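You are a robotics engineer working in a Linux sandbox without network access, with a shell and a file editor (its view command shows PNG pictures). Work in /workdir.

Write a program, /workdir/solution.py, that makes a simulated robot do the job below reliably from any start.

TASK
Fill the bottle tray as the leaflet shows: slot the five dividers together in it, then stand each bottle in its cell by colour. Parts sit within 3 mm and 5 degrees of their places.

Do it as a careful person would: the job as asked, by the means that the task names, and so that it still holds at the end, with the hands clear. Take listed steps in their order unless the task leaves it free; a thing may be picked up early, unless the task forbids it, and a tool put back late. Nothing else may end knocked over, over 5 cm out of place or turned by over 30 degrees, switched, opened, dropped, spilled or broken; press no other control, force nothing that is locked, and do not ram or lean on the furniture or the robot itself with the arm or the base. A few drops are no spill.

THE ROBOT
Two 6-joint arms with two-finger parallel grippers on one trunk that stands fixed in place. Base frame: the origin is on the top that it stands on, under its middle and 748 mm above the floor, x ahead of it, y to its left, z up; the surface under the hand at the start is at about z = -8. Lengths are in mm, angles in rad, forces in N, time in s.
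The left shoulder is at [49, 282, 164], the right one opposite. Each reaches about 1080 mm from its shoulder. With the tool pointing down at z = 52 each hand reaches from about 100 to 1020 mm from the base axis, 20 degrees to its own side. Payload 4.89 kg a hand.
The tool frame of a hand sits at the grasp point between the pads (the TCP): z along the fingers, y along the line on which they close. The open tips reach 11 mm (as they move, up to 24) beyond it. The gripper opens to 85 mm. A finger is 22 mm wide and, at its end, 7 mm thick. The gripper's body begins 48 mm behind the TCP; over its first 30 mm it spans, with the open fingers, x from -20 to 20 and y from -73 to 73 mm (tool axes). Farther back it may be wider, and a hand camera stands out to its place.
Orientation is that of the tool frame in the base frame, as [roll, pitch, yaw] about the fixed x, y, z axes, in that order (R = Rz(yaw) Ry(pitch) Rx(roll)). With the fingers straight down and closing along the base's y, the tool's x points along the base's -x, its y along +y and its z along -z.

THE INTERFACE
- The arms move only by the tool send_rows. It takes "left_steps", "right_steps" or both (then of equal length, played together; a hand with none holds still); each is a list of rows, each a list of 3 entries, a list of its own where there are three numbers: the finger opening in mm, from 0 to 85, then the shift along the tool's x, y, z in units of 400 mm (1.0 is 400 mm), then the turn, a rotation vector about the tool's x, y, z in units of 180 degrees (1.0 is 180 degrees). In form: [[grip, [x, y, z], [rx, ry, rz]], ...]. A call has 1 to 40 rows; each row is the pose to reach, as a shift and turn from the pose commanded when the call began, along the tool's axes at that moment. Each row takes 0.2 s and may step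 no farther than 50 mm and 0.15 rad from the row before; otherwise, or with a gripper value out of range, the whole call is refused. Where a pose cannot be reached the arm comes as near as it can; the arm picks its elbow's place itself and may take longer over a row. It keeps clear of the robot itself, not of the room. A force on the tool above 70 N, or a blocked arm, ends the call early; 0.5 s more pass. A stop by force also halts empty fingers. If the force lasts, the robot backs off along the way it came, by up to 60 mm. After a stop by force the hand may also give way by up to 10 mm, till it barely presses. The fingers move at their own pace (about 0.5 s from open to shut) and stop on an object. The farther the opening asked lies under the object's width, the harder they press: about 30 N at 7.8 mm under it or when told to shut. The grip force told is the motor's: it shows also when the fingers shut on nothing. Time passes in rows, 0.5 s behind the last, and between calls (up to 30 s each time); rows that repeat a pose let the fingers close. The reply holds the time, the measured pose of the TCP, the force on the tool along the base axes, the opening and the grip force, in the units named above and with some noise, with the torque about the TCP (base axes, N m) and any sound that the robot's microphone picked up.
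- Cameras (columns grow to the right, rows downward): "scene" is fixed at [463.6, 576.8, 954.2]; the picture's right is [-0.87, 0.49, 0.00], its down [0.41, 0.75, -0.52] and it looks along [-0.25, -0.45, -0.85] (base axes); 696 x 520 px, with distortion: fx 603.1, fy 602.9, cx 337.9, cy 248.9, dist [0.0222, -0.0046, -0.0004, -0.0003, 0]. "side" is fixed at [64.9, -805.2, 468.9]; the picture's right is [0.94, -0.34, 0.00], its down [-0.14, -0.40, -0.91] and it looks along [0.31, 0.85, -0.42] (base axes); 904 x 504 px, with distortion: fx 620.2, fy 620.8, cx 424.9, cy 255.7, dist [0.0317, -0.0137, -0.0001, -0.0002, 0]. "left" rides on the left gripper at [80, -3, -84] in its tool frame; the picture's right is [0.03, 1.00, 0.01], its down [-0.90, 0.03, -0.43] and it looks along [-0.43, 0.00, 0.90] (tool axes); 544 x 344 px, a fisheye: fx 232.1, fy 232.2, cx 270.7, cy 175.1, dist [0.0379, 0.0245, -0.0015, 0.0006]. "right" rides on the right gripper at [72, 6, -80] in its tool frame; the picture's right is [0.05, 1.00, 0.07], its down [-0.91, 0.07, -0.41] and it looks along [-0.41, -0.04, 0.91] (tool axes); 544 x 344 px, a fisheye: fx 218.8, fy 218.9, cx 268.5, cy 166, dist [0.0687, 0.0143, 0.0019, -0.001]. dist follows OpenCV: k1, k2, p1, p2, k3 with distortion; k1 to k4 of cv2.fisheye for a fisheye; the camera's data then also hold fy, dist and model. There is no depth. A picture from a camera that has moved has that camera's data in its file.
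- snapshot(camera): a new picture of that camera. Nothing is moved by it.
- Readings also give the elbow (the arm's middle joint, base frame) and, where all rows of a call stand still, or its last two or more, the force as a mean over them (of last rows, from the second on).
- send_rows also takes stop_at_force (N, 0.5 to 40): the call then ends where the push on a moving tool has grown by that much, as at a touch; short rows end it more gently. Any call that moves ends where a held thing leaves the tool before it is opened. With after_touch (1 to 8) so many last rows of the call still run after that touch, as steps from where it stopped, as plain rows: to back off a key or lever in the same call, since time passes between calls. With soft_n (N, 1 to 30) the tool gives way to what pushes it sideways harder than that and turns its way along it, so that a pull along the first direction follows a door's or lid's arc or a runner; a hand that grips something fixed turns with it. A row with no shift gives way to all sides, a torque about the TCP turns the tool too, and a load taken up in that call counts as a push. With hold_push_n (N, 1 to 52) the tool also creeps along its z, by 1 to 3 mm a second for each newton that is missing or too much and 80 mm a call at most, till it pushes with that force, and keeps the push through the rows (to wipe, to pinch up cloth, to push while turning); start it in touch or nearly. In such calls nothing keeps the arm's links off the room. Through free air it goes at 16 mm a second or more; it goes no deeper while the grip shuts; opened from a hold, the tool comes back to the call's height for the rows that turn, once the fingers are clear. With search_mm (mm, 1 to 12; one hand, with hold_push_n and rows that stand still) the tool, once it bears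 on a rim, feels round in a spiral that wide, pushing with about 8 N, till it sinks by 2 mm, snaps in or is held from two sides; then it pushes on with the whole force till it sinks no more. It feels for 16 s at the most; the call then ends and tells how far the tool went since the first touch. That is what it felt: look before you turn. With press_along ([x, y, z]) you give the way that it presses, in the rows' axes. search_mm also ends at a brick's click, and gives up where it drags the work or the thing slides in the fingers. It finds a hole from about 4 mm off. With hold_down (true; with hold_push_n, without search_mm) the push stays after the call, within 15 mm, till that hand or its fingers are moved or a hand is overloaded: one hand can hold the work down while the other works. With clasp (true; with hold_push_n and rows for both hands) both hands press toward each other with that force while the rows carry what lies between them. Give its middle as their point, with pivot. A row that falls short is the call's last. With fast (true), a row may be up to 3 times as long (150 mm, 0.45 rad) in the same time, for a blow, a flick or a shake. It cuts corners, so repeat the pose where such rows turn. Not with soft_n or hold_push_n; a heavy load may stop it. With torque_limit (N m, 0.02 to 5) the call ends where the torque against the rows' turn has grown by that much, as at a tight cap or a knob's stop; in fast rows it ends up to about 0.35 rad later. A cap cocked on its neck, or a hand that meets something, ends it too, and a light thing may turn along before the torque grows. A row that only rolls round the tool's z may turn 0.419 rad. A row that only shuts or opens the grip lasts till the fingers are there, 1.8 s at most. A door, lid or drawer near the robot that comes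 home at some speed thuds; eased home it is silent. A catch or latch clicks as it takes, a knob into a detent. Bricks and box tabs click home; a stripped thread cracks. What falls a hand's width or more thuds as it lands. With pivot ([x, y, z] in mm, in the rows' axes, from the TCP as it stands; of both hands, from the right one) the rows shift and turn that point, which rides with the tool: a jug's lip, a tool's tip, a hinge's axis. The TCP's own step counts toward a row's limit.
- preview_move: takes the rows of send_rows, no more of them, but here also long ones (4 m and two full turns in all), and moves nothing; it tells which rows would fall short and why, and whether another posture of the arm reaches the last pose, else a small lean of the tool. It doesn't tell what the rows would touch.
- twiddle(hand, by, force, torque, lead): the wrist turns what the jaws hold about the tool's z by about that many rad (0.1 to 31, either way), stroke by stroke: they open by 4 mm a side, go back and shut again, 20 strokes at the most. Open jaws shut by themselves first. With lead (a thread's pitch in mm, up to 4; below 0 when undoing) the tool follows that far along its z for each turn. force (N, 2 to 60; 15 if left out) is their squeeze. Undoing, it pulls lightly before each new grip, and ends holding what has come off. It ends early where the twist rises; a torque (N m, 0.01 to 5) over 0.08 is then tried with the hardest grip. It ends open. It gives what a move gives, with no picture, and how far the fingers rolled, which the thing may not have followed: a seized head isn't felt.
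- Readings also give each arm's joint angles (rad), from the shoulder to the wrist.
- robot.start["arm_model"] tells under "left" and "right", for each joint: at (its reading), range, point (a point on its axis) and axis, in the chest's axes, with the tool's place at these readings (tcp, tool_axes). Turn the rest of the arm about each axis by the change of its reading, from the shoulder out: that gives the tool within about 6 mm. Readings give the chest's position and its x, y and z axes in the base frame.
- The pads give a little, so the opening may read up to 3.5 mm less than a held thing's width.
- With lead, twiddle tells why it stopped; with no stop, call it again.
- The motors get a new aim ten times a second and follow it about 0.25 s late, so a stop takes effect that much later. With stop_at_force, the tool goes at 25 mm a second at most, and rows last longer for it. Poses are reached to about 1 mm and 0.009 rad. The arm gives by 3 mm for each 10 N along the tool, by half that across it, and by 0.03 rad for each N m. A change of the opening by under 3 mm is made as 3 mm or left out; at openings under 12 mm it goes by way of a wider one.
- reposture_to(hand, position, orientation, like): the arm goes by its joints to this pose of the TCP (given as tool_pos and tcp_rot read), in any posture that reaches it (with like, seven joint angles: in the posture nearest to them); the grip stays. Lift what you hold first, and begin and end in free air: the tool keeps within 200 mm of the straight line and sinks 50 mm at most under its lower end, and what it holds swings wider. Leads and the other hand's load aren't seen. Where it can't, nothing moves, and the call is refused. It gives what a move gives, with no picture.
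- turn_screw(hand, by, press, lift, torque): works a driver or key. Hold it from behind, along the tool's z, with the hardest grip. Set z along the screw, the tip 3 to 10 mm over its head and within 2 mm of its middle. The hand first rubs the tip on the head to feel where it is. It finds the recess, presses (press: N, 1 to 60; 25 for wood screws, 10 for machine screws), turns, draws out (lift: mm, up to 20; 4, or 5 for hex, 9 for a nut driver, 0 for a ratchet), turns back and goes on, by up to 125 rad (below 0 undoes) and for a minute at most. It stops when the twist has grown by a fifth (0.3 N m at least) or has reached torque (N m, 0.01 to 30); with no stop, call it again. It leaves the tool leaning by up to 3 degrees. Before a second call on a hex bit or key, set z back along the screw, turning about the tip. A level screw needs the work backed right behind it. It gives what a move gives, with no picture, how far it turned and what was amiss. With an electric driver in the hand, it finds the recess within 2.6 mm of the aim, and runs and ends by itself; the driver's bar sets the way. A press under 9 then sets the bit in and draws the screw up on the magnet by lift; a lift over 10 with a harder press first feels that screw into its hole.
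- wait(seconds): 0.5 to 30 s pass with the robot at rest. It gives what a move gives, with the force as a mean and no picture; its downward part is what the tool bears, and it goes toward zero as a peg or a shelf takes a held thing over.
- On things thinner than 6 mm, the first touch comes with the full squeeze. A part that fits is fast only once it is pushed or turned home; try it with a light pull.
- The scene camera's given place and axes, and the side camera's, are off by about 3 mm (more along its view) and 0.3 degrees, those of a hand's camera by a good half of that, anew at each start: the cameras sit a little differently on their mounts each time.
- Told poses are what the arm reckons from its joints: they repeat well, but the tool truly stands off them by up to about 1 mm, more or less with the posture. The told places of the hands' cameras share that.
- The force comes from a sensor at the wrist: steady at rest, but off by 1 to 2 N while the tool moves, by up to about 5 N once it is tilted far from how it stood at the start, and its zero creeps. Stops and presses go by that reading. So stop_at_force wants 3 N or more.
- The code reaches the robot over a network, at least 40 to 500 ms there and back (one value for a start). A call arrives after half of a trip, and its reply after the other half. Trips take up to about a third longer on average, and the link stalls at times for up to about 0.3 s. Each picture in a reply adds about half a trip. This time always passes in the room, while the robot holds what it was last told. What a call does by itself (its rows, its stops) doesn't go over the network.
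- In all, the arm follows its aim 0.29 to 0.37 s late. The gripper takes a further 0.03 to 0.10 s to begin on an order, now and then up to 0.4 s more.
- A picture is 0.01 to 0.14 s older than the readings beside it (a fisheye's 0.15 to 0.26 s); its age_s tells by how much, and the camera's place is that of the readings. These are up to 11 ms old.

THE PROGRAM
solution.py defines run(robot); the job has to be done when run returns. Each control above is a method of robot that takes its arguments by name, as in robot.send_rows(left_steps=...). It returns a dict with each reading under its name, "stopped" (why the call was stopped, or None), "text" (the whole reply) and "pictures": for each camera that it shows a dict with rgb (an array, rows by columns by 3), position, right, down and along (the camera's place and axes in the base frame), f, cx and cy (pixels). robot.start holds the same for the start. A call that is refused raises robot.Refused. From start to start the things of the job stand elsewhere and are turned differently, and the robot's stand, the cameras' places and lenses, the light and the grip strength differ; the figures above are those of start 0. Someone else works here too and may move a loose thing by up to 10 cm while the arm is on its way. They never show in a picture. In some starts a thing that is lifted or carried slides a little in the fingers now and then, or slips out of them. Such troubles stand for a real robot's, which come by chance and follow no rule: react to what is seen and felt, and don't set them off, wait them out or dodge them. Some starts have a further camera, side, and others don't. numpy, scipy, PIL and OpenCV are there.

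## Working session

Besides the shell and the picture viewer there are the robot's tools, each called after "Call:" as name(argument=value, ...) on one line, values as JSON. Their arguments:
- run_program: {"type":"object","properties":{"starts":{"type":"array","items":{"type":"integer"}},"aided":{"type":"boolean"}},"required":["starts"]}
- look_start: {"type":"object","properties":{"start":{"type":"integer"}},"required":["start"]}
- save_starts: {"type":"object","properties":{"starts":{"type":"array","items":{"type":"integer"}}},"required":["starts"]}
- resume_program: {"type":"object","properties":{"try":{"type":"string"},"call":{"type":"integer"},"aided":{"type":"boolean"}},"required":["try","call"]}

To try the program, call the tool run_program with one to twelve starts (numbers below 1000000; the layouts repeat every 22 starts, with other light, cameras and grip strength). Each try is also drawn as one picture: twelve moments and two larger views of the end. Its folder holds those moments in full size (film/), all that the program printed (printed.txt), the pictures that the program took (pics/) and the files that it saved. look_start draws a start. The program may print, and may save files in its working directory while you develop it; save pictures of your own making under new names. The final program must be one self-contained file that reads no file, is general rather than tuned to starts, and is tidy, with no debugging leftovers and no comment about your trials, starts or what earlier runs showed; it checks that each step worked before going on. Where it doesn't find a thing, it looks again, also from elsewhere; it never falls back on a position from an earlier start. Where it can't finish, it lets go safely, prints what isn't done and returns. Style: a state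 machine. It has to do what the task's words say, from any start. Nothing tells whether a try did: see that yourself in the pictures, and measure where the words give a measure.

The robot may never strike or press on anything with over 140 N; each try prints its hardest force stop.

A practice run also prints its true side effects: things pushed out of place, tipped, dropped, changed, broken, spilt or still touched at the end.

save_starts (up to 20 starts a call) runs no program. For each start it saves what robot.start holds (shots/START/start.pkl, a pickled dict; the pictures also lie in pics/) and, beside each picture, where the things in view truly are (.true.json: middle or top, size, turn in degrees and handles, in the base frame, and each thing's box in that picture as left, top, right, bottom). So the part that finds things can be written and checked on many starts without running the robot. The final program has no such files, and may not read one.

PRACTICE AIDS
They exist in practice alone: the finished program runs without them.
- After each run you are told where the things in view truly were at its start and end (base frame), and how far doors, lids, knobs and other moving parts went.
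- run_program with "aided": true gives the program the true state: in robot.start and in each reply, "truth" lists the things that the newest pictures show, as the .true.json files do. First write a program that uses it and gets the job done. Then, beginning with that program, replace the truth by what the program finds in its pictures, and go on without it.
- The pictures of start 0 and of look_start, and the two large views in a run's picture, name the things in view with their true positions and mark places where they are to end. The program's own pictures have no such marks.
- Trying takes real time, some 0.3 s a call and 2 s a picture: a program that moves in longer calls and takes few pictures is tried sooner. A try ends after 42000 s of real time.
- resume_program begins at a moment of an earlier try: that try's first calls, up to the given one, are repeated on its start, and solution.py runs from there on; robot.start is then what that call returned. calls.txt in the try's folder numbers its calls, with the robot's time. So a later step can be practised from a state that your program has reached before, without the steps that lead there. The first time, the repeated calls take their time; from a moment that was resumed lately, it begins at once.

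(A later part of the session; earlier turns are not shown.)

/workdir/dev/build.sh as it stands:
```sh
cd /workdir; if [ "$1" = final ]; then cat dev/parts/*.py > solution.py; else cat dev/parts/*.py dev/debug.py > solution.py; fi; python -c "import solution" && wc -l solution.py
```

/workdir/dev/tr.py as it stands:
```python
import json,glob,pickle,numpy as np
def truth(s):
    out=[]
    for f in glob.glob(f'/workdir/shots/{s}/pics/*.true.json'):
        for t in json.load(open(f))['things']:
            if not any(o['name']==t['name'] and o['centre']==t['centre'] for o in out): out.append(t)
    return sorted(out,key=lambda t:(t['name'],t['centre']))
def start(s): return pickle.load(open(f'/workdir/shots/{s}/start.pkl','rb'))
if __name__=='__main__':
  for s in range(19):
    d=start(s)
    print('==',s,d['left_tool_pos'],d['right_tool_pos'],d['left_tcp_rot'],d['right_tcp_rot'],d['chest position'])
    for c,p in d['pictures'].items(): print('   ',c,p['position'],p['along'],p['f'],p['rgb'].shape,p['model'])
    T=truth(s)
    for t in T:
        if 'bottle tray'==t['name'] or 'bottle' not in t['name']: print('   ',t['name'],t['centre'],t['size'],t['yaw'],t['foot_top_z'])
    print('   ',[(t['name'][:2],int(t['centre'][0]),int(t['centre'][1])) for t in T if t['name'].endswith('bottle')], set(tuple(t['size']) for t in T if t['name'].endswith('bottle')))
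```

```bash
cd /workdir/dev && cat parts/80_job.py debug.py
```

```text
# ---------------------------------------------------------------------------- the job

TOUCH = 6.0
PUSH = {"long": 6.0, "short": 10.0, "bottle": 6.0}
PRESS = 14.0
HELD_DOUBT = {"bottle": (1.5, 0.4, 3, 0.004, 0.03, 0), "short": (2, 0.5, 4, 0.005, 0.04, 0.005),
              "long": (2, 0.5, 4, 0.005, 0.03, 0.005)}
NUDGES = [(0, 0), (0, 0), (1.5, 0), (-1.5, 0), (0, 1.5), (0, -1.5), (3, 0), (-3, 0), (0, 3), (0, -3)]
SLIPS = [pose((x, 0, z), Y * pitch) for x in (0, 9, -9, 18, -18) for z in (0, -7) for pitch in (0, 0.1, -0.1)]
OFF_CENTRE = 1.9
MOST_SETBACKS, MOST_SEARCHES, MOST_HANDOVERS = 24, 4, 4
MIDDLE_STATIONS = [(330, 50, 1.57), (490, 150, 3.14), (320, 240, 3.14), (440, 215, 2.2)]
SIDE_STATIONS = [(330, 740, -1.57), (200, 890, -1.57), (390, 940, -2.4), (280, 1090, -1.57), (330, 1120, 3.14)]


class Job:
    """The state machine: each state is a method that returns the next state, or None at the end."""

    def __init__(self, robot):
        self.bench = Bench(robot.start["pictures"])
        self.hands = Hands(robot, self.bench)
        self.scene = robot.start["pictures"]["scene"]
        self.area = self.focus = self.move = self.stuck = None
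        self.views, self.leads, self.failures = [], [], []
        self.searches = self.setbacks = self.handovers = 0

    def run(self):
        state = self.survey
        while state:
            state = self.step(state)

    def step(self, state):
        try:
            return state()
        except (Setback, self.hands.robot.Refused) as setback:
            print(f"{state.__name__}: {setback}")
            self.setbacks += 1
            if state in (self.give_up, self.finish):
                return self.finish if state == self.give_up else None
            return self.recover if self.setbacks < MOST_SETBACKS else self.give_up

    # ---- finding the things

    def overview(self):
        """Views of the area from high up."""
        hands, middle, views = self.hands, self.area[:, 1].mean(), []
        for hand, side in zip(HANDS, (1, -1)):
            for x, y, yaw in MIDDLE_STATIONS if middle == 0 else SIDE_STATIONS if middle * side > 0 else []:
                views += hands.look_from(hand, tool_down((x, side * y, SAFE_HEIGHT), side * yaw))
        return views

    def survey(self):
        """Looks over the bench, first where the scene camera points, till the tray is found."""
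        bench, hands = self.bench, self.hands
        for hand in HANDS:
            hands.move(hand, [raised(hands.at(hand), max(SAFE_HEIGHT - hands.at(hand)[2, 3], 0))])
        eye, along = np.array(self.scene["position"]), np.array(self.scene["along"])
        aim = eye[1] - eye[2] * along[1] / along[2]
        for middle in sorted((0, 1100, -1100), key=lambda y: abs(y - aim)):
            self.area = np.array([(-60, middle - 640), (760, middle + 640)])
            self.views = self.overview() + hands.fixed_views()
            if bench.track_tray(self.views, self.area):
                bench.calibrate(self.views)
                bench.read_leaflet(self.views, self.area)
                bench.update(self.views, self.area, sureness=0.55)
                self.focus = bench.tray.middle
                return self.calibrate
        return self.finish

    def calibrate(self):
        """Looks at the tray from close by, to learn how the cameras sit."""
        for hand in reversed(HANDS):
            self.views += self.hands.look_round(self.bench.tray.top, 225, 3, hand)
        self.bench.calibrate(self.views)
        return self.choose

    def search(self):
        """Looks for what is missing: first round the spot of the last trouble, then all over the bench."""
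        bench, hands = self.bench, self.hands
        self.searches += 1
        if self.searches > MOST_SEARCHES:
            bench.write_off()
            return self.choose if bench.complete() else self.finish
        views = hands.look_round(self.focus, 230 + 45 * self.searches, 4, turn=self.searches)
        area = area_round(self.focus, 260)
        if self.searches > 1:
            views, area = views + self.overview(), self.area
        views += hands.fixed_views()
        bench.track_tray(views, area)
        bench.read_leaflet(views, self.area)
        bench.update(views, area)
        fits = [fit for tile in tiles(area) for fit in bench.sightings(views, tile)]
        self.leads = [fit.thing for fit in sorted(fits, key=lambda fit: -fit.merit)[:4] if fit.merit > 0.3]
        return self.examine

    def examine(self):
        """Looks closely at each spot where a missing part seems to lie."""
        bench = self.bench
        self.leads = [lead for lead in self.leads if bench.missing(lead.kind, lead.colour)]
        if not self.leads:
            return self.choose
        point = self.leads.pop(0).middle
        views = self.hands.look_round(point, 230, 5)
        for fit in bench.sightings(views, area_round(point, 170)):
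            if fit.merit > 0.55:
                bench.adopt(fit.thing)
        return self.examine

    def recover(self):
        """Frees the hands that hold nothing; then goes on with a part that is still held, or searches."""
        bench, hands, move = self.bench, self.hands, self.move
        if not bench.tray:
            return self.survey
        if not move:
            return self.search
        if hands.holds(move.hand):
            return self.release if move.engaged else self.carry
        if not hands.load[move.hand]:
            self.failures.append((move.hand, move.pick))
        hands.load[move.hand], self.move = None, move.giver if hands.load[other_hand(move.hand)] else None
        self.focus = np.append(hands.at(move.hand)[:2, 3], bench.table + 40)
        bench.doubt(move.part)
        hands.follow(move.hand, [lookout(hands.aim[move.hand])], row=20.0)
        hands.grip(move.hand, 85.0)
        return self.recover

    # ---- taking a part

    def choose(self):
        """Picks the next part, its place and a move; of parts that are equally due, those by the arms' bases go first."""
        bench, hands = self.bench, self.hands
        self.move = None
        if not bench.complete():
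            return self.search
        self.searches = self.handovers = 0
        bench.loose.sort(key=lambda part: min(np.linalg.norm(part.middle - arm.base) for arm in hands.arms.values()))
        for part, places in bench.due():
            planners = [Planner(hands, part, place, self.failures) for place in places]
            for move in filter(None, (planner.first_move() for planner in planners)):
                self.move = min(move, self.move or move, key=lambda move: move.cost)
                if move.cost < HANDOVER_COST:
                    break
            if self.move and self.move.cost < MOST_COST:
                return self.approach
            self.move, self.stuck = None, planners[0]
            if not bench.rests(part):
                return self.drag
        return self.inspect

    def drag(self):
        """Drags a fallen part that no grip can take toward free room, under the shut fingertips."""
        hands, part, plan = self.hands, self.stuck.part, self.stuck.drag()
        self.focus = part.middle
        if plan:
            hand, touch, shift = plan
            hands.go(hand, raised(touch, 70), then=[touch])
            hands.grip(hand, 0.0)
            hands.follow(hand, [raised(touch, -15)], row=4.0, stop_at_force=TOUCH)
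            hands.follow(hand, [raised(hands.aim[hand], -2.5)])
            hands.follow(hand, [pose(shift) @ hands.aim[hand]], row=4.0, stop_at_force=PRESS)
            hands.move(hand, [raised(hands.aim[hand], 70)])
            hands.grip(hand, 85.0)
        self.failures.clear()
        self.bench.doubt(part)
        raise Setback(f"no grip could take the {part.name} as it lay")

    def approach(self):
        """Goes to above the part and looks whether it is still there."""
        bench, hands, move = self.bench, self.hands, self.move
        self.focus = move.part.middle
        cramped = hands.space(move.hand, True, 85.0).room([lookout(move.pick)])[0] < 0
        hands.opening[move.hand] = move.grip.openings[0] if cramped else 85.0
        if not hands.try_go(move.hand, lookout(move.pick), then=[move.pick]):
            self.failures.append((move.hand, move.pick))
            return self.choose
        views, area = [hands.view(move.hand)], area_round(self.focus, 150)
        if move.engaged:
            bench.track_tray(views, area)
        bench.update(views, area)
        if move.part not in bench.loose and not bench.complete():
            raise Setback(f"the {move.part.name} is not where it was")
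        if move.part in bench.loose and bench.complete() and np.linalg.norm(move.part.middle - self.focus) < 6:
            return self.grasp
        return self.choose

    def grasp(self):
        """Feels down to the part and shuts the fingers on it."""
        hands, move = self.hands, self.move
        hand, grip = move.hand, move.grip
        hands.opening[hand] = grip.openings[0]
        hands.move(hand, [hands.aim[hand], backed(move.pick, APPROACH)])
        hands.settle(hand, backed(move.pick, APPROACH))
        hold = move.pick
        if hands.follow(hand, [move.pick], row=4.0, stop_at_force=TOUCH):
            short = np.linalg.norm((hands.at(hand) - move.pick)[:3, 3])
            if short > grip.give + 1:
                raise Setback("the fingers met something on their way to the part")
            hold = backed(move.pick, short) @ pose(0.8 * Z * (tip_reach(grip.openings[0]) - tip_reach(grip.width)))
            hands.settle(hand, hold)
        if abs(hands.grip(hand, 0.0) - grip.width) > 3:
            hands.grip(hand, grip.openings[0])
            raise Setback("the fingers did not shut on the part as they should")
        hands.load[hand] = Thing(move.part.kind, inverse(hold) @ move.part.at @ move.spin)
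        if move.giver:
            return self.take_over
        self.bench.loose.remove(move.part)
        return self.insert if move.engaged else self.lift

    def lift(self):
        """Draws the part out along its own upright, unless it lies, and raises it."""
        hands, move, part = self.hands, self.move, self.move.part
        drawn = pose(20 * (part.at[:3, 2] if part.tilt < 1.1 else Z)) @ hands.aim[move.hand]
        rise = LIFT[part.kind] if self.bench.rests(part) else max(LIFT.values())
        hands.move(move.hand, [drawn, raised(drawn, rise - 20)], row=15.0)
        return self.carry

    def hand_over(self):
        """Holds the part out to the other hand, which comes and looks how it sits."""
        hands, held = self.hands, self.move
        self.handovers += 1
        plan = Planner(hands, held.part, held.place, self.failures).handover(held)
        if not plan or self.handovers > MOST_HANDOVERS + self.setbacks:
            return self.put_down
        offer, self.move = plan
        held.part.at = offer @ hands.load[held.hand].at
        hands.go(held.hand, offer)
        hands.go(self.move.hand, lookout(self.move.pick))
        self.fit_held(held, [hands.view(hand) for hand in HANDS], FALLEN_DOUBT[held.part.kind])
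        return self.grasp

    def take_over(self):
        """The giving hand lets go and draws back."""
        hands, giver = self.hands, self.move.giver
        hands.grip(giver.hand, giver.grip.openings[1])
        hands.load[giver.hand] = None
        hands.move(giver.hand, [hands.aim[giver.hand] @ pose(-60 * Z)], row=20.0)
        hands.grip(giver.hand, 85.0)
        return self.carry

    # ---- putting it in its place

    def seat(self):
        """The tool's pose with the part at its goal."""
        move = self.move
        nudge = pose((*NUDGES[move.tries], 0))
        return self.bench.goal(move.place) @ move.end_spin @ nudge @ inverse(self.hands.load[move.hand].at)

    def height(self):
        """How far the held part is above its seat."""
        return self.hands.at(self.move.hand)[2, 3] - self.seat()[2, 3]

    def carry(self):
        """Takes the part to above its place, and the other hand to where it can watch."""
        hands, move = self.hands, self.move
        if move.end_spin is None:
            return self.hand_over
        seat = self.seat()
        arrival, entry = raised(seat, ARRIVAL[move.part.kind]), raised(seat, ENTRY[move.part.kind])
        if not hands.try_go(move.hand, arrival, then=[seat]):
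            return self.put_down
        move.part.at = entry @ hands.load[move.hand].at
        move.watched = hands.watch(other_hand(move.hand), move.part, [entry, arrival, seat])
        return self.align

    def fit_held(self, move, views, doubt):
        """Finds how the part sits in the fingers of the move's hand; it may have slid in them."""
        hands, hand, part = self.hands, move.hand, move.part
        if not hands.holds(hand):
            raise Setback("the part has slipped out")
        part.at = hands.at(hand) @ hands.load[hand].at
        pivot, fits = pose(move.grip.point), []
        for slip in SLIPS:
            guess = Thing(part.kind, part.at @ pivot @ slip @ inverse(pivot), part.colour)
            fits.append(Fit(guess, views, self.bench.things(), doubt, move.grip.point, reach=12))
            if fits[0].support > 0.65 and fits[0].end_support > 0.55:
                break
        best = max(fits, key=lambda fit: 2 * fit.support + fit.end_support + 0.3 * (fit is fits[0]))
        if best.holds(0.5):
            part.at = best.thing.at
            hands.load[hand].at = inverse(hands.at(hand)) @ part.at

    def measure(self):
        """Looks where the tray is and how the part sits in the fingers."""
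        bench, hands, move = self.bench, self.hands, self.move
        hand, part = move.hand, move.part
        views = [hands.view(hand)] + ([hands.view(other_hand(hand))] if move.watched else hands.fixed_views())
        part.at = hands.at(hand) @ hands.load[hand].at
        if not bench.track_tray(views, area_round(bench.tray.middle, 260), [part]):
            raise Setback("the tray is not to be seen")
        bench.match_views(views, [part])
        self.fit_held(move, views, HELD_DOUBT[part.kind])

    def align(self):
        """Brings the part right over its place, till a new look asks for next to no change."""
        hands, hand = self.hands, self.move.hand
        for _ in range(4):
            self.measure()
            entry = raised(self.seat(), self.move.entry)
            miss = entry[:3, 3] - hands.at(hand)[:3, 3]
            if np.linalg.norm(miss[:2]) > 30:
                raise Setback("the tray has been moved")
            if np.linalg.norm(miss) < 4:
                break
            hands.move(hand, [raised(entry, max(-miss[2], 0)), entry], row=15.0)
        return self.insert

    def insert(self):
        """Lowers the part till it bears; where that is short of its seat, backs off to look and try again."""
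        hands, move, kind = self.hands, self.move, self.move.part.kind
        hands.settle(move.hand, raised(self.seat(), move.entry))
        hands.follow(move.hand, [raised(hands.aim[move.hand], -self.height() - 6)], row=3.0, stop_at_force=PUSH[kind])
        if not hands.holds(move.hand):
            raise Setback("the part has slipped out")
        if self.height() < 8:
            return self.release
        if move.tries + 1 == len(NUDGES):
            return self.release if move.engaged else self.put_down
        move.tries += 1
        if kind == "short" and self.height() < SIZES["long"][2] - 5:
            move.entry = self.height() + 2
        hands.move(move.hand, [raised(hands.aim[move.hand], move.entry - self.height())], row=10.0)
        return self.align

    def release(self):
        hands, move = self.hands, self.move
        hands.grip(move.hand, move.grip.openings[1])
        hands.load[move.hand] = None
        self.bench.fill(move.place, move.part)
        hands.move(move.hand, [raised(hands.aim[move.hand], 40)], row=20.0)
        return self.press if move.part.kind == "short" else self.check

    def press(self):
        """Presses a short divider home at its middle, with the shut fingers."""
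        hands, move = self.hands, self.move
        hands.grip(move.hand, 0.0)
        at = hands.aim[move.hand]
        tip = apply(at, (-10 * np.clip(10 * at[2, 0], -1, 1), 3, FINGER_REACH))
        home = pose(move.part.top - tip) @ at
        hands.move(move.hand, [raised(home, tip[2] - move.part.top[2])])
        hands.follow(move.hand, [raised(home, -10)], row=3.0, stop_at_force=PRESS)
        hands.move(move.hand, [raised(home, 15)])
        return self.check

    def check(self):
        """Looks whether the part sits in its place."""
        hands, move = self.hands, self.move
        hands.move(move.hand, [raised(hands.aim[move.hand], 30)])
        hands.grip(move.hand, 85.0)
        self.focus = move.part.middle
        self.bench.verify([move.place], [hands.view(move.hand)], OFF_CENTRE)
        return self.choose

    # ---- ending

    def inspect(self):
        """Looks at the tray from several sides, to see that all has stayed in place."""
        bench = self.bench
        self.focus = bench.tray.middle
        views = self.hands.look_round(bench.tray.top + 30 * Z, 225, 3)
        return self.finish if bench.verify(bench.places, views, OFF_CENTRE + 0.5) else self.choose

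    def set_down(self):
        """Lowers what a hand holds onto a free spot of the table, or else where it is, and lets go of it."""
        hands = self.hands
        for hand in filter(hands.holds, HANDS):
            balls = carried(hands.aim[hand], hands.load[hand].balls())
            foot = np.append(balls[:, :2].mean(0), (balls[:, 2] - balls[:, 3]).min())
            goals = [pose(spot + 20 * Z - foot) @ hands.aim[hand] for spot in self.bench.free_spots()]
            for goal in itertools.islice(itertools.compress(goals, hands.space(hand, True).room(goals) > 8), 3):
                if hands.try_go(hand, goal):
                    break
            hands.follow(hand, [raised(hands.aim[hand], self.bench.table - hands.aim[hand][2, 3])], row=4.0, stop_at_force=TOUCH)
            hands.grip(hand, min(hands.width(hand) + 14, 85.0))
            hands.load[hand], self.focus = None, hands.at(hand)[:3, 3]
            hands.move(hand, [backed(hands.aim[hand], 70)], row=20.0)
            hands.grip(hand, 85.0)
        self.move = None

    def put_down(self):
        """Puts down a part that cannot be brought to its place as it is held, to take it anew."""
        part = self.move.part
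        self.set_down()
        raise Setback(f"the {part.name} had to be put down")

    def give_up(self):
        self.set_down()
        return self.finish

    def finish(self):
        """Tells what is not done, and takes the hands clear."""
        bench, hands = self.bench, self.hands
        undone = [place.wants.name for place in bench.places if not place.part] + ["the bottles"] * (not bench.knows_cells())
        print("Not in place: " + ", ".join(undone) if undone else "The tray is filled.")
        for hand in HANDS:
            hands.follow(hand, [raised(hands.aim[hand], max(250 - hands.aim[hand][2, 3], 0))])


def run(robot):
    Job(robot).run()


# ======================= development wrapper (not part of the final program)
import pickle, time, traceback
np.set_printoptions(precision=1, suppress=True, linewidth=200)
TRUE_NAME = {'floor polish bottle': 'red bottle', 'lemon oil bottle': 'yellow bottle', 'pine wash bottle': 'green bottle', 'rinse aid bottle': 'blue bottle', 'silver dip bottle': 'white bottle'}
COLLECT = False
INJECT = [dict(short=0.7, bottle=0.35, most=6)]
LOG = open('log.txt', 'w')
def log(*a): print(*a, file=LOG, flush=True)
def run(robot):
    if int(abs(robot.start['left_tool_pos'][0]) * 10) % 2: robot.start['pictures'].pop('side', None); log('no side camera')
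    job = Job(robot); hands, bench = job.hands, job.bench; shots = []; cur = {'state': '', 'truth': [], 'fits': []}
    def picture(camera):
        rep = robot.snapshot(camera=camera); p = rep['pictures'][camera]; cur['truth'] = (cur['truth'] if cur.get('t') == hands.reading['time_s'] else []) + (rep.get('truth') or []); cur['t'] = hands.reading['time_s']
        q = dict(p); q['rgb'] = cv2.imencode('.png', p['rgb'])[1]
        shots.append(dict(cam=camera, tag=cur['state'], pic=q, at={h: hands.at(h) for h in HANDS}, width={h: hands.width(h) for h in HANDS}, truth=rep.get('truth'),
                          things=[(t.kind, t.at.copy(), t.colour) for t in bench.things()], table=bench.table, mounts={k: m.copy() for k, m in bench.mounts.items()},
                          placed=[bool(p.part) for p in bench.places], focus=job.focus, part=job.move and (job.move.part.kind, job.move.part.colour),
                          load={h: l and l.at.copy() for h, l in hands.load.items()}))
        return p
    hands.picture = picture
    fit_init = Fit.__init__
    def logged(self, *a, **k):
        fit_init(self, *a, **k); cur['fits'].append(self)
    Fit.__init__ = logged
    follow = hands.follow
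    def follow_logged(hand, way, **k):
        s = follow(hand, way, **k)
        snd = [l for l in hands.reading['text'].split('\n') if 'sound' in l.lower() or 'heard' in l.lower()]
        if s or snd: log('      stop', hand, hands.at(hand)[:3, 3], 'F', hands.force(hand), 'w', hands.width(hand), (s or '')[:40], snd, 'short %.1f' % (hands.at(hand)[2, 3] - way[-1][2, 3]))
        return s
    hands.follow = follow_logged
    rng = np.random.default_rng(int(abs(robot.start['right_tool_pos'][0] + robot.start['pictures']['left']['f']) * 100)); send = robot.send_rows; inj = {'load': None, 'left': None, 'n': 0}
    odds = INJECT[rng.integers(len(INJECT))] if INJECT else {}; log('inject', odds)
    class Proxy:
        def __getattr__(self, n): return getattr(robot, n)
        def send_rows(self, **k):
            m = job.move; key = m and m.hand + '_steps'
            if m and hands.load[m.hand] and key in k and cur['state'] in ('grasp', 'lift', 'carry'):
                if inj['load'] is not hands.load[m.hand]:
                    inj['load'] = hands.load[m.hand]; inj['left'] = int(rng.integers(*odds.get('rows', (2, 14)))) if rng.random() < odds.get(m.part.kind, 0) and inj['n'] < odds.get('most', 99) and cur['state'] != 'carry' and bench.rests(m.part) else None
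                if inj['left'] is not None:
                    rows = k[key]; n = inj['left']; inj['left'] -= len(rows)
                    if n < len(rows):
                        inj['left'] = None; inj['n'] += 1; rows = rows[:n] + [[m.grip.width + 14] + r[1:] for r in (rows[n:] + rows[-1:] * 3)[:3]]
                        send(**{key: rows}); rep = send(**{key: [[0.0, [0, 0, 0], [0, 0, 0]]]}); rep['stopped'] = 'INJECTED: the held thing left the tool'; return rep
            return send(**k)
    hands.robot = Proxy()
    hands.robot.Refused = robot.Refused
    def collect():
        lost = [s for s in STOCK if bench.missing(*s)]
        for kind, colour in lost:
            name = Thing(kind, np.eye(4), colour).name
            c = [x for s in shots[-6:] for x in s['truth'] if TRUE_NAME.get(x['name'], x['name']) == name and all(np.linalg.norm(t.middle - x['centre']) > 8 for t in bench.things() if t.kind == kind) and all(np.linalg.norm(np.array(g) - x['centre']) > 8 for g in gone)]
            STOCK[kind, colour] -= 1; job.searches = job.setbacks = 0
            if c:
                gone.append(c[0]['centre']); cur['state'] = 'close'; n0 = len(shots); p = np.array(c[0]['centre'])
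                hands.look_round(hands.nearest_first(p)[0], p, 230, 5); log('LOST', n0, len(shots), c[0])
    gone = []
    def err(t):
        name = 'bottle tray' if t.kind == 'tray' else t.name
        c = [x for x in cur['truth'] if TRUE_NAME.get(x['name'], x['name']) == name]
        if not c: return ''
        x = min(c[::-1], key=lambda x: np.linalg.norm(t.middle - x['centre']))
        return 'err%s tilt %.1f/%s' % (t.middle - x['centre'], np.degrees(t.tilt), x.get('tilt'))
    state = job.survey
    try:
        while state:
            name = cur['state'] = state.__name__; cur['fits'] = []; cur['truth'] = []; t0 = time.time(); n0 = len(shots)
            state = job.step(state); m = job.move; out = ''
            own = [f for f in cur['fits'] if m and (f.thing is m.part or f.thing.at is m.part.at)]; tf = [f for f in cur['fits'] if f.thing.kind == 'tray']
            fs = lambda F: ' '.join('%.2f/%.2f/%d' % (f.support, f.end_support, f.count) for f in F[-2:])
            if name in ('survey', 'calibrate', 'search', 'inspect', 'examine') and bench.tray: out = 'table %.1f tray %s %s missing %s leaflet %s %s' % (bench.table, err(bench.tray), fs(tf), [s for s in STOCK if bench.missing(*s)], bench.knows_cells(), [(p.name, p.middle, err(p)) for p in bench.loose if not bench.rests(p)]) + (' leads %s' % [l.middle for l in job.leads] if job.leads else '')
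            if name in ('choose', 'hand_over') and m: out = '%s at %s by %s w%d p%s dir%s cost %.1f %s%s ' % (m.part.name, m.part.middle, m.hand, m.grip.width, m.grip.point[::2], m.grip.tool[:3, 2], m.cost, 'RELAY' * (m.end_spin is None), 'ENGAGED' * int(m.engaged))
            if name in ('approach', 'align', 'hand_over') and own: out += '%s %s d%s' % (err(m.part), fs(own), own[-1].state[:6] * [1, 1, 1, 57, 57, 57])
            if name == 'align' and m: out += ' n%d %s' % (len(cur['fits']), 'W' if m.watched else '-')
            if name in ('align', 'check') and tf: out += ' | tray %s %s' % (err(bench.tray).split('tilt')[0], fs(tf))
            if name == 'check' and own: out += ' off %s %s true %s' % (own[-1].state[:2], fs(own), err(m.part))
            if COLLECT and name == 'search': collect()
            log('%5.0f %3d %-9s %4.1fs %s' % (hands.reading['time_s'], n0, name, time.time() - t0, out))
    except Exception:
        log(traceback.format_exc()); print(traceback.format_exc()[-600:])
    finally:
        Fit.__init__ = fit_init
        pickle.dump(dict(shots=shots, start={k: v for k, v in robot.start.items() if k != 'pictures'}), open('shots.pkl', 'wb'))
```

```bash
cd /workdir/dev && sh build.sh final && ls /workdir /workdir/runs 2>/dev/null | head -80
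```

```text
2139 solution.py
/workdir:
dev
log.txt
pics
runs
shots
solution.py
start0

/workdir/runs:
003_start8
004_start0
005_start13
006_start1
006_start2
007_start10
007_start11
007_start16
007_start18
007_start21
007_start3
007_start4
007_start41
007_start5
007_start6
007_start7
007_start9
008_start1
008_start3
008_start5
009_start1
010_start0
010_start1
010_start2
010_start3
010_start4
010_start5
011_start25
011_start27
011_start28
011_start29
011_start30
011_start32
011_start33
011_start34
011_start35
011_start36
012_start44
012_start45
012_start47
012_start50
012_start55
012_start59
012_start61
012_start64
013_start25
013_start33
013_start45
013_start47
013_start55
013_start61
```

Call:
run_program(starts=[100,103,105,108])

```text
start 100: the program ran to its end; ended at 921 s after 511 calls; force stops 0; side effects: none; picture: runs/014_start100/film.png
truly, at the start (base frame, mm): bottle tray middle [256.0, 85.0, 13.0], turned -93.0 degrees; long divider middle [301.0, 351.0, 25.0], turned -15.0 degrees; short divider middle [319.0, 421.0, 33.0], turned 166.0 degrees; short divider middle [310.0, 386.0, 33.0], turned 165.0 degrees; short divider middle [292.0, 316.0, 33.0], turned 165.0 degrees; short divider middle [283.0, 281.0, 33.0], turned 165.0 degrees; floor polish bottle middle [462.0, -237.0, 42.0], turned -38.0 degrees; floor polish bottle middle [404.0, -198.0, 42.0], turned 13.0 degrees; lemon oil bottle middle [490.0, -102.0, 42.0], turned -148.0 degrees; lemon oil bottle middle [127.0, -136.0, 42.0], turned -174.0 degrees; pine wash bottle middle [404.0, -132.0, 42.0], turned -94.0 degrees; pine wash bottle middle [446.0, -28.0, 42.0], turned 116.0 degrees; rinse aid bottle middle [276.0, -288.0, 42.0], turned -102.0 degrees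; rinse aid bottle middle [253.0, -108.0, 42.0], turned -110.0 degrees; silver dip bottle middle [122.0, -51.0, 42.0], turned 67.0 degrees; silver dip bottle middle [325.0, -210.0, 42.0], turned 7.0 degrees
truly, at the end (base frame, mm): bottle tray middle [258.0, 84.0, 13.0], turned -93.0 degrees; long divider middle [258.0, 84.0, 21.0], turned -93.0 degrees; short divider middle [257.0, 60.0, 30.0], turned 178.0 degrees; short divider middle [261.0, 156.0, 30.0], turned -2.0 degrees; short divider middle [259.0, 108.0, 29.0], turned -2.0 degrees; short divider middle [255.0, 12.0, 29.0], turned -2.0 degrees; floor polish bottle middle [239.0, 181.0, 46.0], turned 5.0 degrees; floor polish bottle middle [287.0, 179.0, 46.0], turned 54.0 degrees; lemon oil bottle middle [236.0, 132.0, 46.0], turned -36.0 degrees; lemon oil bottle middle [285.0, 131.0, 46.0], turned -177.0 degrees; pine wash bottle middle [281.0, 83.0, 46.0], turned -74.0 degrees; pine wash bottle middle [233.0, 85.0, 46.0], turned 136.0 degrees; rinse aid bottle middle [279.0, 35.0, 46.0], turned -60.0 degrees; rinse aid bottle middle [230.0, 38.0, 46.0], turned -89.0 degrees; silver dip bottle middle [229.0, -11.0, 46.0], turned 64.0 degrees; silver dip bottle middle [277.0, -13.0, 46.0], turned 26.0 degrees
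lift: stopped in row 7 (left hand): the held thing left the tool; the commanded pose is now the measured one
carry: stopped in row 4 (right hand): the held thing left the tool; the commanded pose is now the measured one
The tray is filled.

start 103: the program ran to its end; ended at 677 s after 438 calls; force stops 0; side effects: none; picture: runs/014_start103/film.png
truly, at the start (base frame, mm): bottle tray middle [294.0, 61.0, 15.0], turned -105.0 degrees; long divider middle [348.0, 299.0, 27.0], turned 2.0 degrees; short divider middle [345.0, 371.0, 35.0], turned -178.0 degrees; short divider middle [347.0, 335.0, 35.0], turned -178.0 degrees; short divider middle [350.0, 263.0, 35.0], turned -178.0 degrees; short divider middle [351.0, 227.0, 35.0], turned -178.0 degrees; floor polish bottle middle [258.0, -134.0, 44.0], turned 21.0 degrees; floor polish bottle middle [124.0, -211.0, 44.0], turned -144.0 degrees; lemon oil bottle middle [452.0, -168.0, 44.0], turned 176.0 degrees; lemon oil bottle middle [466.0, -275.0, 44.0], turned 132.0 degrees; pine wash bottle middle [112.0, -29.0, 44.0], turned 90.0 degrees; pine wash bottle middle [270.0, -263.0, 44.0], turned -23.0 degrees; rinse aid bottle middle [387.0, -247.0, 44.0], turned 18.0 degrees; rinse aid bottle middle [198.0, -223.0, 44.0], turned 8.0 degrees; silver dip bottle middle [266.0, -333.0, 44.0], turned 44.0 degrees; silver dip bottle middle [392.0, -27.0, 44.0], turned 11.0 degrees
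truly, at the end (base frame, mm): bottle tray middle [295.0, 59.0, 15.0], turned -105.0 degrees; long divider middle [295.0, 59.0, 23.0], turned -105.0 degrees; short divider middle [313.0, 129.0, 31.0], turned 165.0 degrees; short divider middle [301.0, 82.0, 31.0], turned 165.0 degrees; short divider middle [289.0, 36.0, 31.0], turned 165.0 degrees; short divider middle [276.0, -10.0, 31.0], turned 165.0 degrees; floor polish bottle middle [296.0, 158.0, 48.0], turned 29.0 degrees; floor polish bottle middle [344.0, 145.0, 48.0], turned -114.0 degrees; lemon oil bottle middle [283.0, 113.0, 48.0], turned -154.0 degrees; lemon oil bottle middle [331.0, 100.0, 48.0], turned -176.0 degrees; pine wash bottle middle [272.0, 66.0, 48.0], turned 76.0 degrees; pine wash bottle middle [317.0, 52.0, 48.0], turned 30.0 degrees; rinse aid bottle middle [258.0, 19.0, 48.0], turned 48.0 degrees; rinse aid bottle middle [307.0, 6.0, 48.0], turned 16.0 degrees; silver dip bottle middle [293.0, -40.0, 48.0], turned 97.0 degrees; silver dip bottle middle [246.0, -28.0, 48.0], turned 19.0 degrees
The tray is filled.

start 105: the program ran to its end; ended at 751 s after 473 calls; force stops 0; side effects: none; picture: runs/014_start105/film.png
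truly, at the start (base frame, mm): bottle tray middle [322.0, 47.0, 16.0], turned -69.0 degrees; long divider middle [414.0, 309.0, 28.0], turned -36.0 degrees; short divider middle [454.0, 370.0, 36.0], turned 144.0 degrees; short divider middle [432.0, 340.0, 36.0], turned 144.0 degrees; short divider middle [390.0, 282.0, 36.0], turned 144.0 degrees; short divider middle [369.0, 253.0, 36.0], turned 144.0 degrees; floor polish bottle middle [497.0, -307.0, 45.0], turned -5.0 degrees; floor polish bottle middle [386.0, -178.0, 45.0], turned 88.0 degrees; lemon oil bottle middle [574.0, -201.0, 45.0], turned -154.0 degrees; lemon oil bottle middle [171.0, -291.0, 45.0], turned -66.0 degrees; pine wash bottle middle [463.0, -121.0, 45.0], turned -173.0 degrees; pine wash bottle middle [238.0, -123.0, 45.0], turned 165.0 degrees; rinse aid bottle middle [129.0, -77.0, 45.0], turned 93.0 degrees; rinse aid bottle middle [262.0, -389.0, 45.0], turned -127.0 degrees; silver dip bottle middle [437.0, -258.0, 45.0], turned 37.0 degrees; silver dip bottle middle [261.0, -241.0, 45.0], turned -21.0 degrees
truly, at the end (base frame, mm): bottle tray middle [324.0, 46.0, 16.0], turned -69.0 degrees; long divider middle [324.0, 46.0, 24.0], turned -69.0 degrees; short divider middle [350.0, -21.0, 32.0], turned 21.0 degrees; short divider middle [332.0, 23.0, 32.0], turned 21.0 degrees; short divider middle [315.0, 68.0, 32.0], turned -159.0 degrees; short divider middle [298.0, 113.0, 32.0], turned -159.0 degrees; floor polish bottle middle [266.0, 126.0, 49.0], turned 62.0 degrees; floor polish bottle middle [311.0, 144.0, 49.0], turned 133.0 degrees; lemon oil bottle middle [284.0, 80.0, 49.0], turned -110.0 degrees; lemon oil bottle middle [329.0, 99.0, 49.0], turned -45.0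 degrees; pine wash bottle middle [300.0, 35.0, 49.0], turned -152.0 degrees; pine wash bottle middle [346.0, 53.0, 49.0], turned -174.0 degrees; rinse aid bottle middle [318.0, -8.0, 49.0], turned 69.0 degrees; rinse aid bottle middle [366.0, 10.0, 49.0], turned -60.0 degrees; silver dip bottle middle [337.0, -53.0, 49.0], turned 80.0 degrees; silver dip bottle middle [382.0, -34.0, 49.0], turned 1.0 degrees
The tray is filled.

start 108: the program ran to its end; ended at 841 s after 461 calls; force stops 0; side effects: none; picture: runs/014_start108/film.png
truly, at the start (base frame, mm): bottle tray middle [337.0, -18.0, 13.0], turned -89.0 degrees; long divider middle [306.0, 262.0, 25.0], turned 12.0 degrees; short divider middle [290.0, 332.0, 33.0], turned -168.0 degrees; short divider middle [298.0, 297.0, 33.0], turned -167.0 degrees; short divider middle [313.0, 227.0, 33.0], turned -168.0 degrees; short divider middle [321.0, 192.0, 33.0], turned -168.0 degrees; floor polish bottle middle [474.0, -275.0, 42.0], turned -26.0 degrees; floor polish bottle middle [398.0, -222.0, 42.0], turned -179.0 degrees; lemon oil bottle middle [314.0, -224.0, 42.0], turned -21.0 degrees; lemon oil bottle middle [476.0, -178.0, 42.0], turned 68.0 degrees; pine wash bottle middle [237.0, -393.0, 42.0], turned 116.0 degrees; pine wash bottle middle [195.0, -165.0, 42.0], turned 146.0 degrees; rinse aid bottle middle [293.0, -308.0, 42.0], turned -60.0 degrees; rinse aid bottle middle [364.0, -402.0, 42.0], turned -77.0 degrees; silver dip bottle middle [215.0, -320.0, 42.0], turned 27.0 degrees; silver dip bottle middle [222.0, -67.0, 42.0], turned 6.0 degrees
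truly, at the end (base frame, mm): bottle tray middle [338.0, -20.0, 13.0], turned -89.0 degrees; long divider middle [338.0, -21.0, 21.0], turned -89.0 degrees; short divider middle [337.0, 51.0, 29.0], turned -179.0 degrees; short divider middle [338.0, 3.0, 29.0], turned -180.0 degrees; short divider middle [338.0, -45.0, 29.0], turned -180.0 degrees; short divider middle [339.0, -93.0, 29.0], turned -180.0 degrees; floor polish bottle middle [313.0, 76.0, 46.0], turned 20.0 degrees; floor polish bottle middle [361.0, 77.0, 46.0], turned -134.0 degrees; lemon oil bottle middle [361.0, 29.0, 46.0], turned 2.0 degrees; lemon oil bottle middle [314.0, 28.0, 46.0], turned 91.0 degrees; pine wash bottle middle [362.0, -20.0, 46.0], turned 162.0 degrees; pine wash bottle middle [313.0, -21.0, 46.0], turned 147.0 degrees; rinse aid bottle middle [362.0, -68.0, 46.0], turned -14.0 degrees; rinse aid bottle middle [313.0, -68.0, 46.0], turned -18.0 degrees; silver dip bottle middle [363.0, -115.0, 46.0], turned 51.0 degrees; silver dip bottle middle [316.0, -116.0, 46.0], turned 7.0 degrees
carry: stopped in row 8 (right hand): the held thing left the tool; the commanded pose is now the measured one
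The tray is filled.
```

```bash
cd /workdir && ls runs/014_start100 && cat runs/014_start100/printed.txt | cut -c1-300 && cp solution.py dev/solution_base1.py && cat dev/t_off.py dev/lg.sh dev/common.py dev/dry.py
```

```text
calls.txt
film
film.png
pics
printed.txt
solution.py
lift: stopped in row 7 (left hand): the held thing left the tool; the commanded pose is now the measured one
carry: stopped in row 4 (right hand): the held thing left the tool; the commanded pose is now the measured one
The tray is filled.
from common import *
A=[]
for f in sorted(glob.glob(f'/workdir/runs/{sys.argv[1]}/shots.pkl')):
    R=Rec(f.split('/')[-2]); n=0
    for k,x in enumerate(R.shots):
        if x['tag']=='check' and x['part'][0]=='bottle' and x['truth']:
            T=R.things(k); tray=T[0]; tt=[t for t in x['truth'] if t['name']=='bottle tray']
            if not tt: continue
            at=x['at'][x['cam']]; b=min([t for t in T if t.kind=='bottle'],key=lambda t:np.linalg.norm((t.top-apply(at,Z*13))[:2]))
            tb=min(x['truth'],key=lambda t:np.linalg.norm(b.middle-t['centre'])+999*('bottle'!=t['name'][-6:]))
            rel=np.array(tb['centre'])-tt[0]['centre']; off=rel-(b.middle-tray.middle); v=R.view(k); t0=tray.middle
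            Fit(tray,[v],T,(2,2,0,0,0,0.015),reach=6); Fit(b,[v],T,RESTING_DOUBT['bottle'],reach=6); e=(b.middle-tray.middle)-rel
            A.append((*(off@at[:3,:3])[:2],*(e@at[:3,:3])[:2],*((tray.middle-t0)@at[:3,:3])[:2])); n+=1; dz=tray.middle[2]-tt[0]['centre'][2]
    if n: print(f.split('/')[-2],'dz %.1f'%dz,np.mean(A[-n:],0),np.std(A[-n:],0))
A=np.array(A); print(A.mean(0),A.std(0))
# condensed log: lg.sh RUN from to
awk -v a=${2:-0} -v b=${3:-99999} '{if ($1+0>0 && $1!="stop") t=$1+0; if (t>=a && t<=b) print}' /workdir/runs/$1/log.txt | grep -vE " (release|press|lift|carry|recover|insert|take_over) +[0-9.]+s *$" | sed -E 's/ +[0-9.]+s / /; s/table .*missing/miss/; s/leaflet True//; s/stopped in row [0-9]+ \([a-z]+ hand\)://; s/array//g; s/ divider//g; s/\| tray.*off/off/; s/\| tray.*//; s/ +/ /g' | cut -c1-170
import sys,glob,pickle,time
sys.path.insert(0,'/workdir/dev')
from mont import mont
exec(compile(''.join(open(f).read() for f in sorted(glob.glob('/workdir/dev/parts/*.py'))),'/workdir/dev/all.py','exec'))
open('/workdir/dev/all.py','w').write(''.join(open(f).read() for f in sorted(glob.glob('/workdir/dev/parts/*.py'))))
np.set_printoptions(precision=2,suppress=True,linewidth=200)
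NAMES={'floor':'red','lemon':'yellow','pine':'green','rinse':'blue','silver':'white'}
def true_things(truth):
    out=[]
    for t in truth:
        kind={'bottle tray':'tray','long divider':'long','short divider':'short'}.get(t['name'],'bottle' if t['name'].endswith(' bottle') and t['name'].split()[0] in NAMES else None)
        if kind: out.append(Thing(kind,pose(t['centre'][:2]+[t['foot_top_z'][0]],Z*np.radians(t['yaw'])),NAMES.get(t['name'].split()[0])))
    return out
def load(s):
    D=pickle.load(open(glob.glob(f'/workdir/runs/00[67]_start{s}/shots.pkl')[0],'rb'))
    arms={h:Arm(h,D['start']) for h in HANDS}; mounts={h:np.zeros(6) for h in HANDS+('scene',)}; V=[]
    for x in D['shots']:
        h=x['cam'] if x['cam'] in HANDS else None
        balls=np.vstack([arms[a].balls(x['at'][a],x['width'][a]) if a!=h else arms[a].solve(x['at'][a][None])[2][0][0] for a in HANDS])
        v=View(x['cam'],x['pic'],mounts[x['cam']],-4,balls,x['at'].get(h),x['width'].get(h)); v.tag=x['tag']; V.append(v)
    return V,true_things(D['truth']),mounts
def draw(view,things,others=(),scale=2,crop=None,gain=140):
    im=cv2.resize(np.clip(view.rgb[...,::-1]*gain,0,255).astype(np.uint8),None,fx=scale,fy=scale,interpolation=cv2.INTER_CUBIC)
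    for c in cv2.findContours(cv2.resize(view.gripper|(view.sight<9000).astype(np.uint8),None,fx=scale,fy=scale),cv2.RETR_LIST,cv2.CHAIN_APPROX_NONE)[0]: cv2.drawContours(im,[c],-1,(120,60,0),1)
    P=[]
    for t in things:
        p=Profiles(t,view,others,3.0)
        for px,st in zip(p.pixels,p.strength):
            q=(px+0.5)*scale-0.5; P.append(q); cv2.circle(im,tuple((q*16).round().astype(int)),12,(0,255,0) if st[4:9].max()>0.035 and 3<st.argmax()<9 else (255,0,255),-1,cv2.LINE_AA,4)
    if crop and P:
        c=np.mean([np.min(P,0),np.max(P,0)],0).astype(int); x0=max(0,c[0]-crop[0]//2); y0=max(0,c[1]-crop[1]//2); im=im[y0:y0+crop[1],x0:x0+crop[0]]
    return im[::-1,::-1].copy() if view.hand else im
STARTS=[1,2,3,4,5,6,7,9,10,11,16,18,21,41]
class Rec:
    def __init__(s,name):
        s.D=pickle.load(open(glob.glob(f'/workdir/runs/{name}/shots.pkl')[0],'rb')); s.shots=s.D['shots']; s.arms={h:Arm(h,s.D['start']) for h in HANDS}
    def view(s,k,mounts=None):
        x=s.shots[k]; h=x['cam'] if x['cam'] in HANDS else None; p=dict(x['pic']); p['rgb']=cv2.imdecode(p['rgb'],1)
        balls=np.vstack([s.arms[a].balls(x['at'][a],x['width'][a]) if a!=h else s.arms[a].solve(x['at'][a][None])[2][0][0] for a in HANDS])
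        v=View(x['cam'],p,(mounts or x['mounts'])[x['cam']],x['table'],balls,x['at'].get(h),x['width'].get(h)); v.tag=x['tag']; return v
    def things(s,k):
        x=s.shots[k]; T=[Thing(*t) for t in x['things']]
        return T+[Thing(x['part'][0],x['at'][h]@l,x['part'][1]) for h,l in x['load'].items() if l is not None]
    def truth(s,k): return [(t['name'],t['centre'],t['yaw'],t.get('tilt')) for t in s.shots[k]['truth'] or []]
from common import *
import tr
LEAF=pickle.load(open('leaf.pkl','rb'))
class Fake:
    class Refused(Exception): pass
    def __init__(s,st):
        s.start=tr.start(st); s.r={k:v for k,v in s.start.items() if k!='pictures'}; s.rows=0; s.width=None
    def send_rows(s,**k):
        for h in HANDS:
            if h+'_steps' in k:
                g,sh,tu=k[h+'_steps'][-1]; T=pose(s.r[h+'_tool_pos']); T[:3,:3]=Rotation.from_euler('xyz',s.r[h+'_tcp_rot']).as_matrix()
                T=T@pose(np.array(sh)*400,np.array(tu)*np.pi); s.r[h+'_tool_pos']=T[:3,3].tolist(); s.r[h+'_tcp_rot']=Rotation.from_matrix(T[:3,:3]).as_euler('xyz').tolist()
                s.r[h+'_grip_width']=s.width(h,g); s.r['time_s']+=0.2*len(k[h+'_steps'])+0.7
        return dict(s.r,stopped=None,text='')
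class Dry(Job):
    def __init__(s,st):
        f=Fake(st); super().__init__(f); f.width=lambda h,g: max([g]+[m.grip.width for m in (s.move,s.move and s.move.giver) if m and m.hand==h]); s.st=st
        s.hands.view=lambda c:None; s.bench.update=lambda *a,**k:None; s.bench.calibrate=lambda *a:None; s.bench.track_tray=lambda *a:True; s.bench.read_leaflet=lambda *a:None
    def survey(s):
        b=s.bench; T=true_things(tr.truth(s.st)); tray=[t for t in T if t.kind=='tray'][0]; b.table=tray.at[2,3]; b.put_tray(tray.at); b.loose=[t for t in T if t is not tray]; b.place_rack()
        L=LEAF.get(s.st); b.leaflet=Thing('leaflet',L if L is not None else pose((565,tray.at[1,3],b.table+10),-Z*np.pi/2)@pose(turn=-X*LEAFLET_LEAN))
        b.places+=[Place('bottle',pose((x,y,TRAY_FLOOR)),c) for (y,x),c in zip(itertools.product(CELL_ROWS,CELL_COLUMNS),COLOURS*2)]
        b.complete=lambda:True
        for h,sd in zip(HANDS,(1,-1)):
            x,y,yaw=MIDDLE_STATIONS[-1]; s.hands.follow(h,[tool_down((x,sd*y,SAFE_HEIGHT),sd*yaw)])
        s.focus=b.tray.middle
        return s.calibrate
    def measure(s): return True
    def fit_held(s,*a): pass
    def check(s): s.hands.move(s.move.hand,[raised(s.hands.aim[s.move.hand],30)]); s.hands.grip(s.move.hand,85.); return s.choose
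    def inspect(s): return s.finish
    def search(s): s.searches+=1; return s.choose if s.searches<4 else s.finish
def dry(st,verbose=True):
    j=Dry(st); state=j.survey; out=[]; t0=time.time(); worst=0
    while state:
        n=state.__name__; t1=time.time(); state=j.step(state); worst=max(worst,time.time()-t1); m=j.move
        if n=='drag': out.append('DRAG')
        if n=='carry' and m: out.append('%s%s%s%s'%(m.part.kind[0] if m.part.kind!='long' else 'G',m.hand[0].upper(),('%d'%m.grip.cost) if m.grip.cost else '','' if m.watched else '-'))
        if n=='recover': out.append('!!')
    print(st,' '.join(out),'t=%d cpu %.0f worst %.1f'%(j.hands.reading['time_s'],time.time()-t0,worst),flush=True); return j
if __name__=='__main__':
    for st in map(int,sys.argv[1:]) if sys.argv[1:] else list(range(19))+[41,20,21]: dry(st)
```

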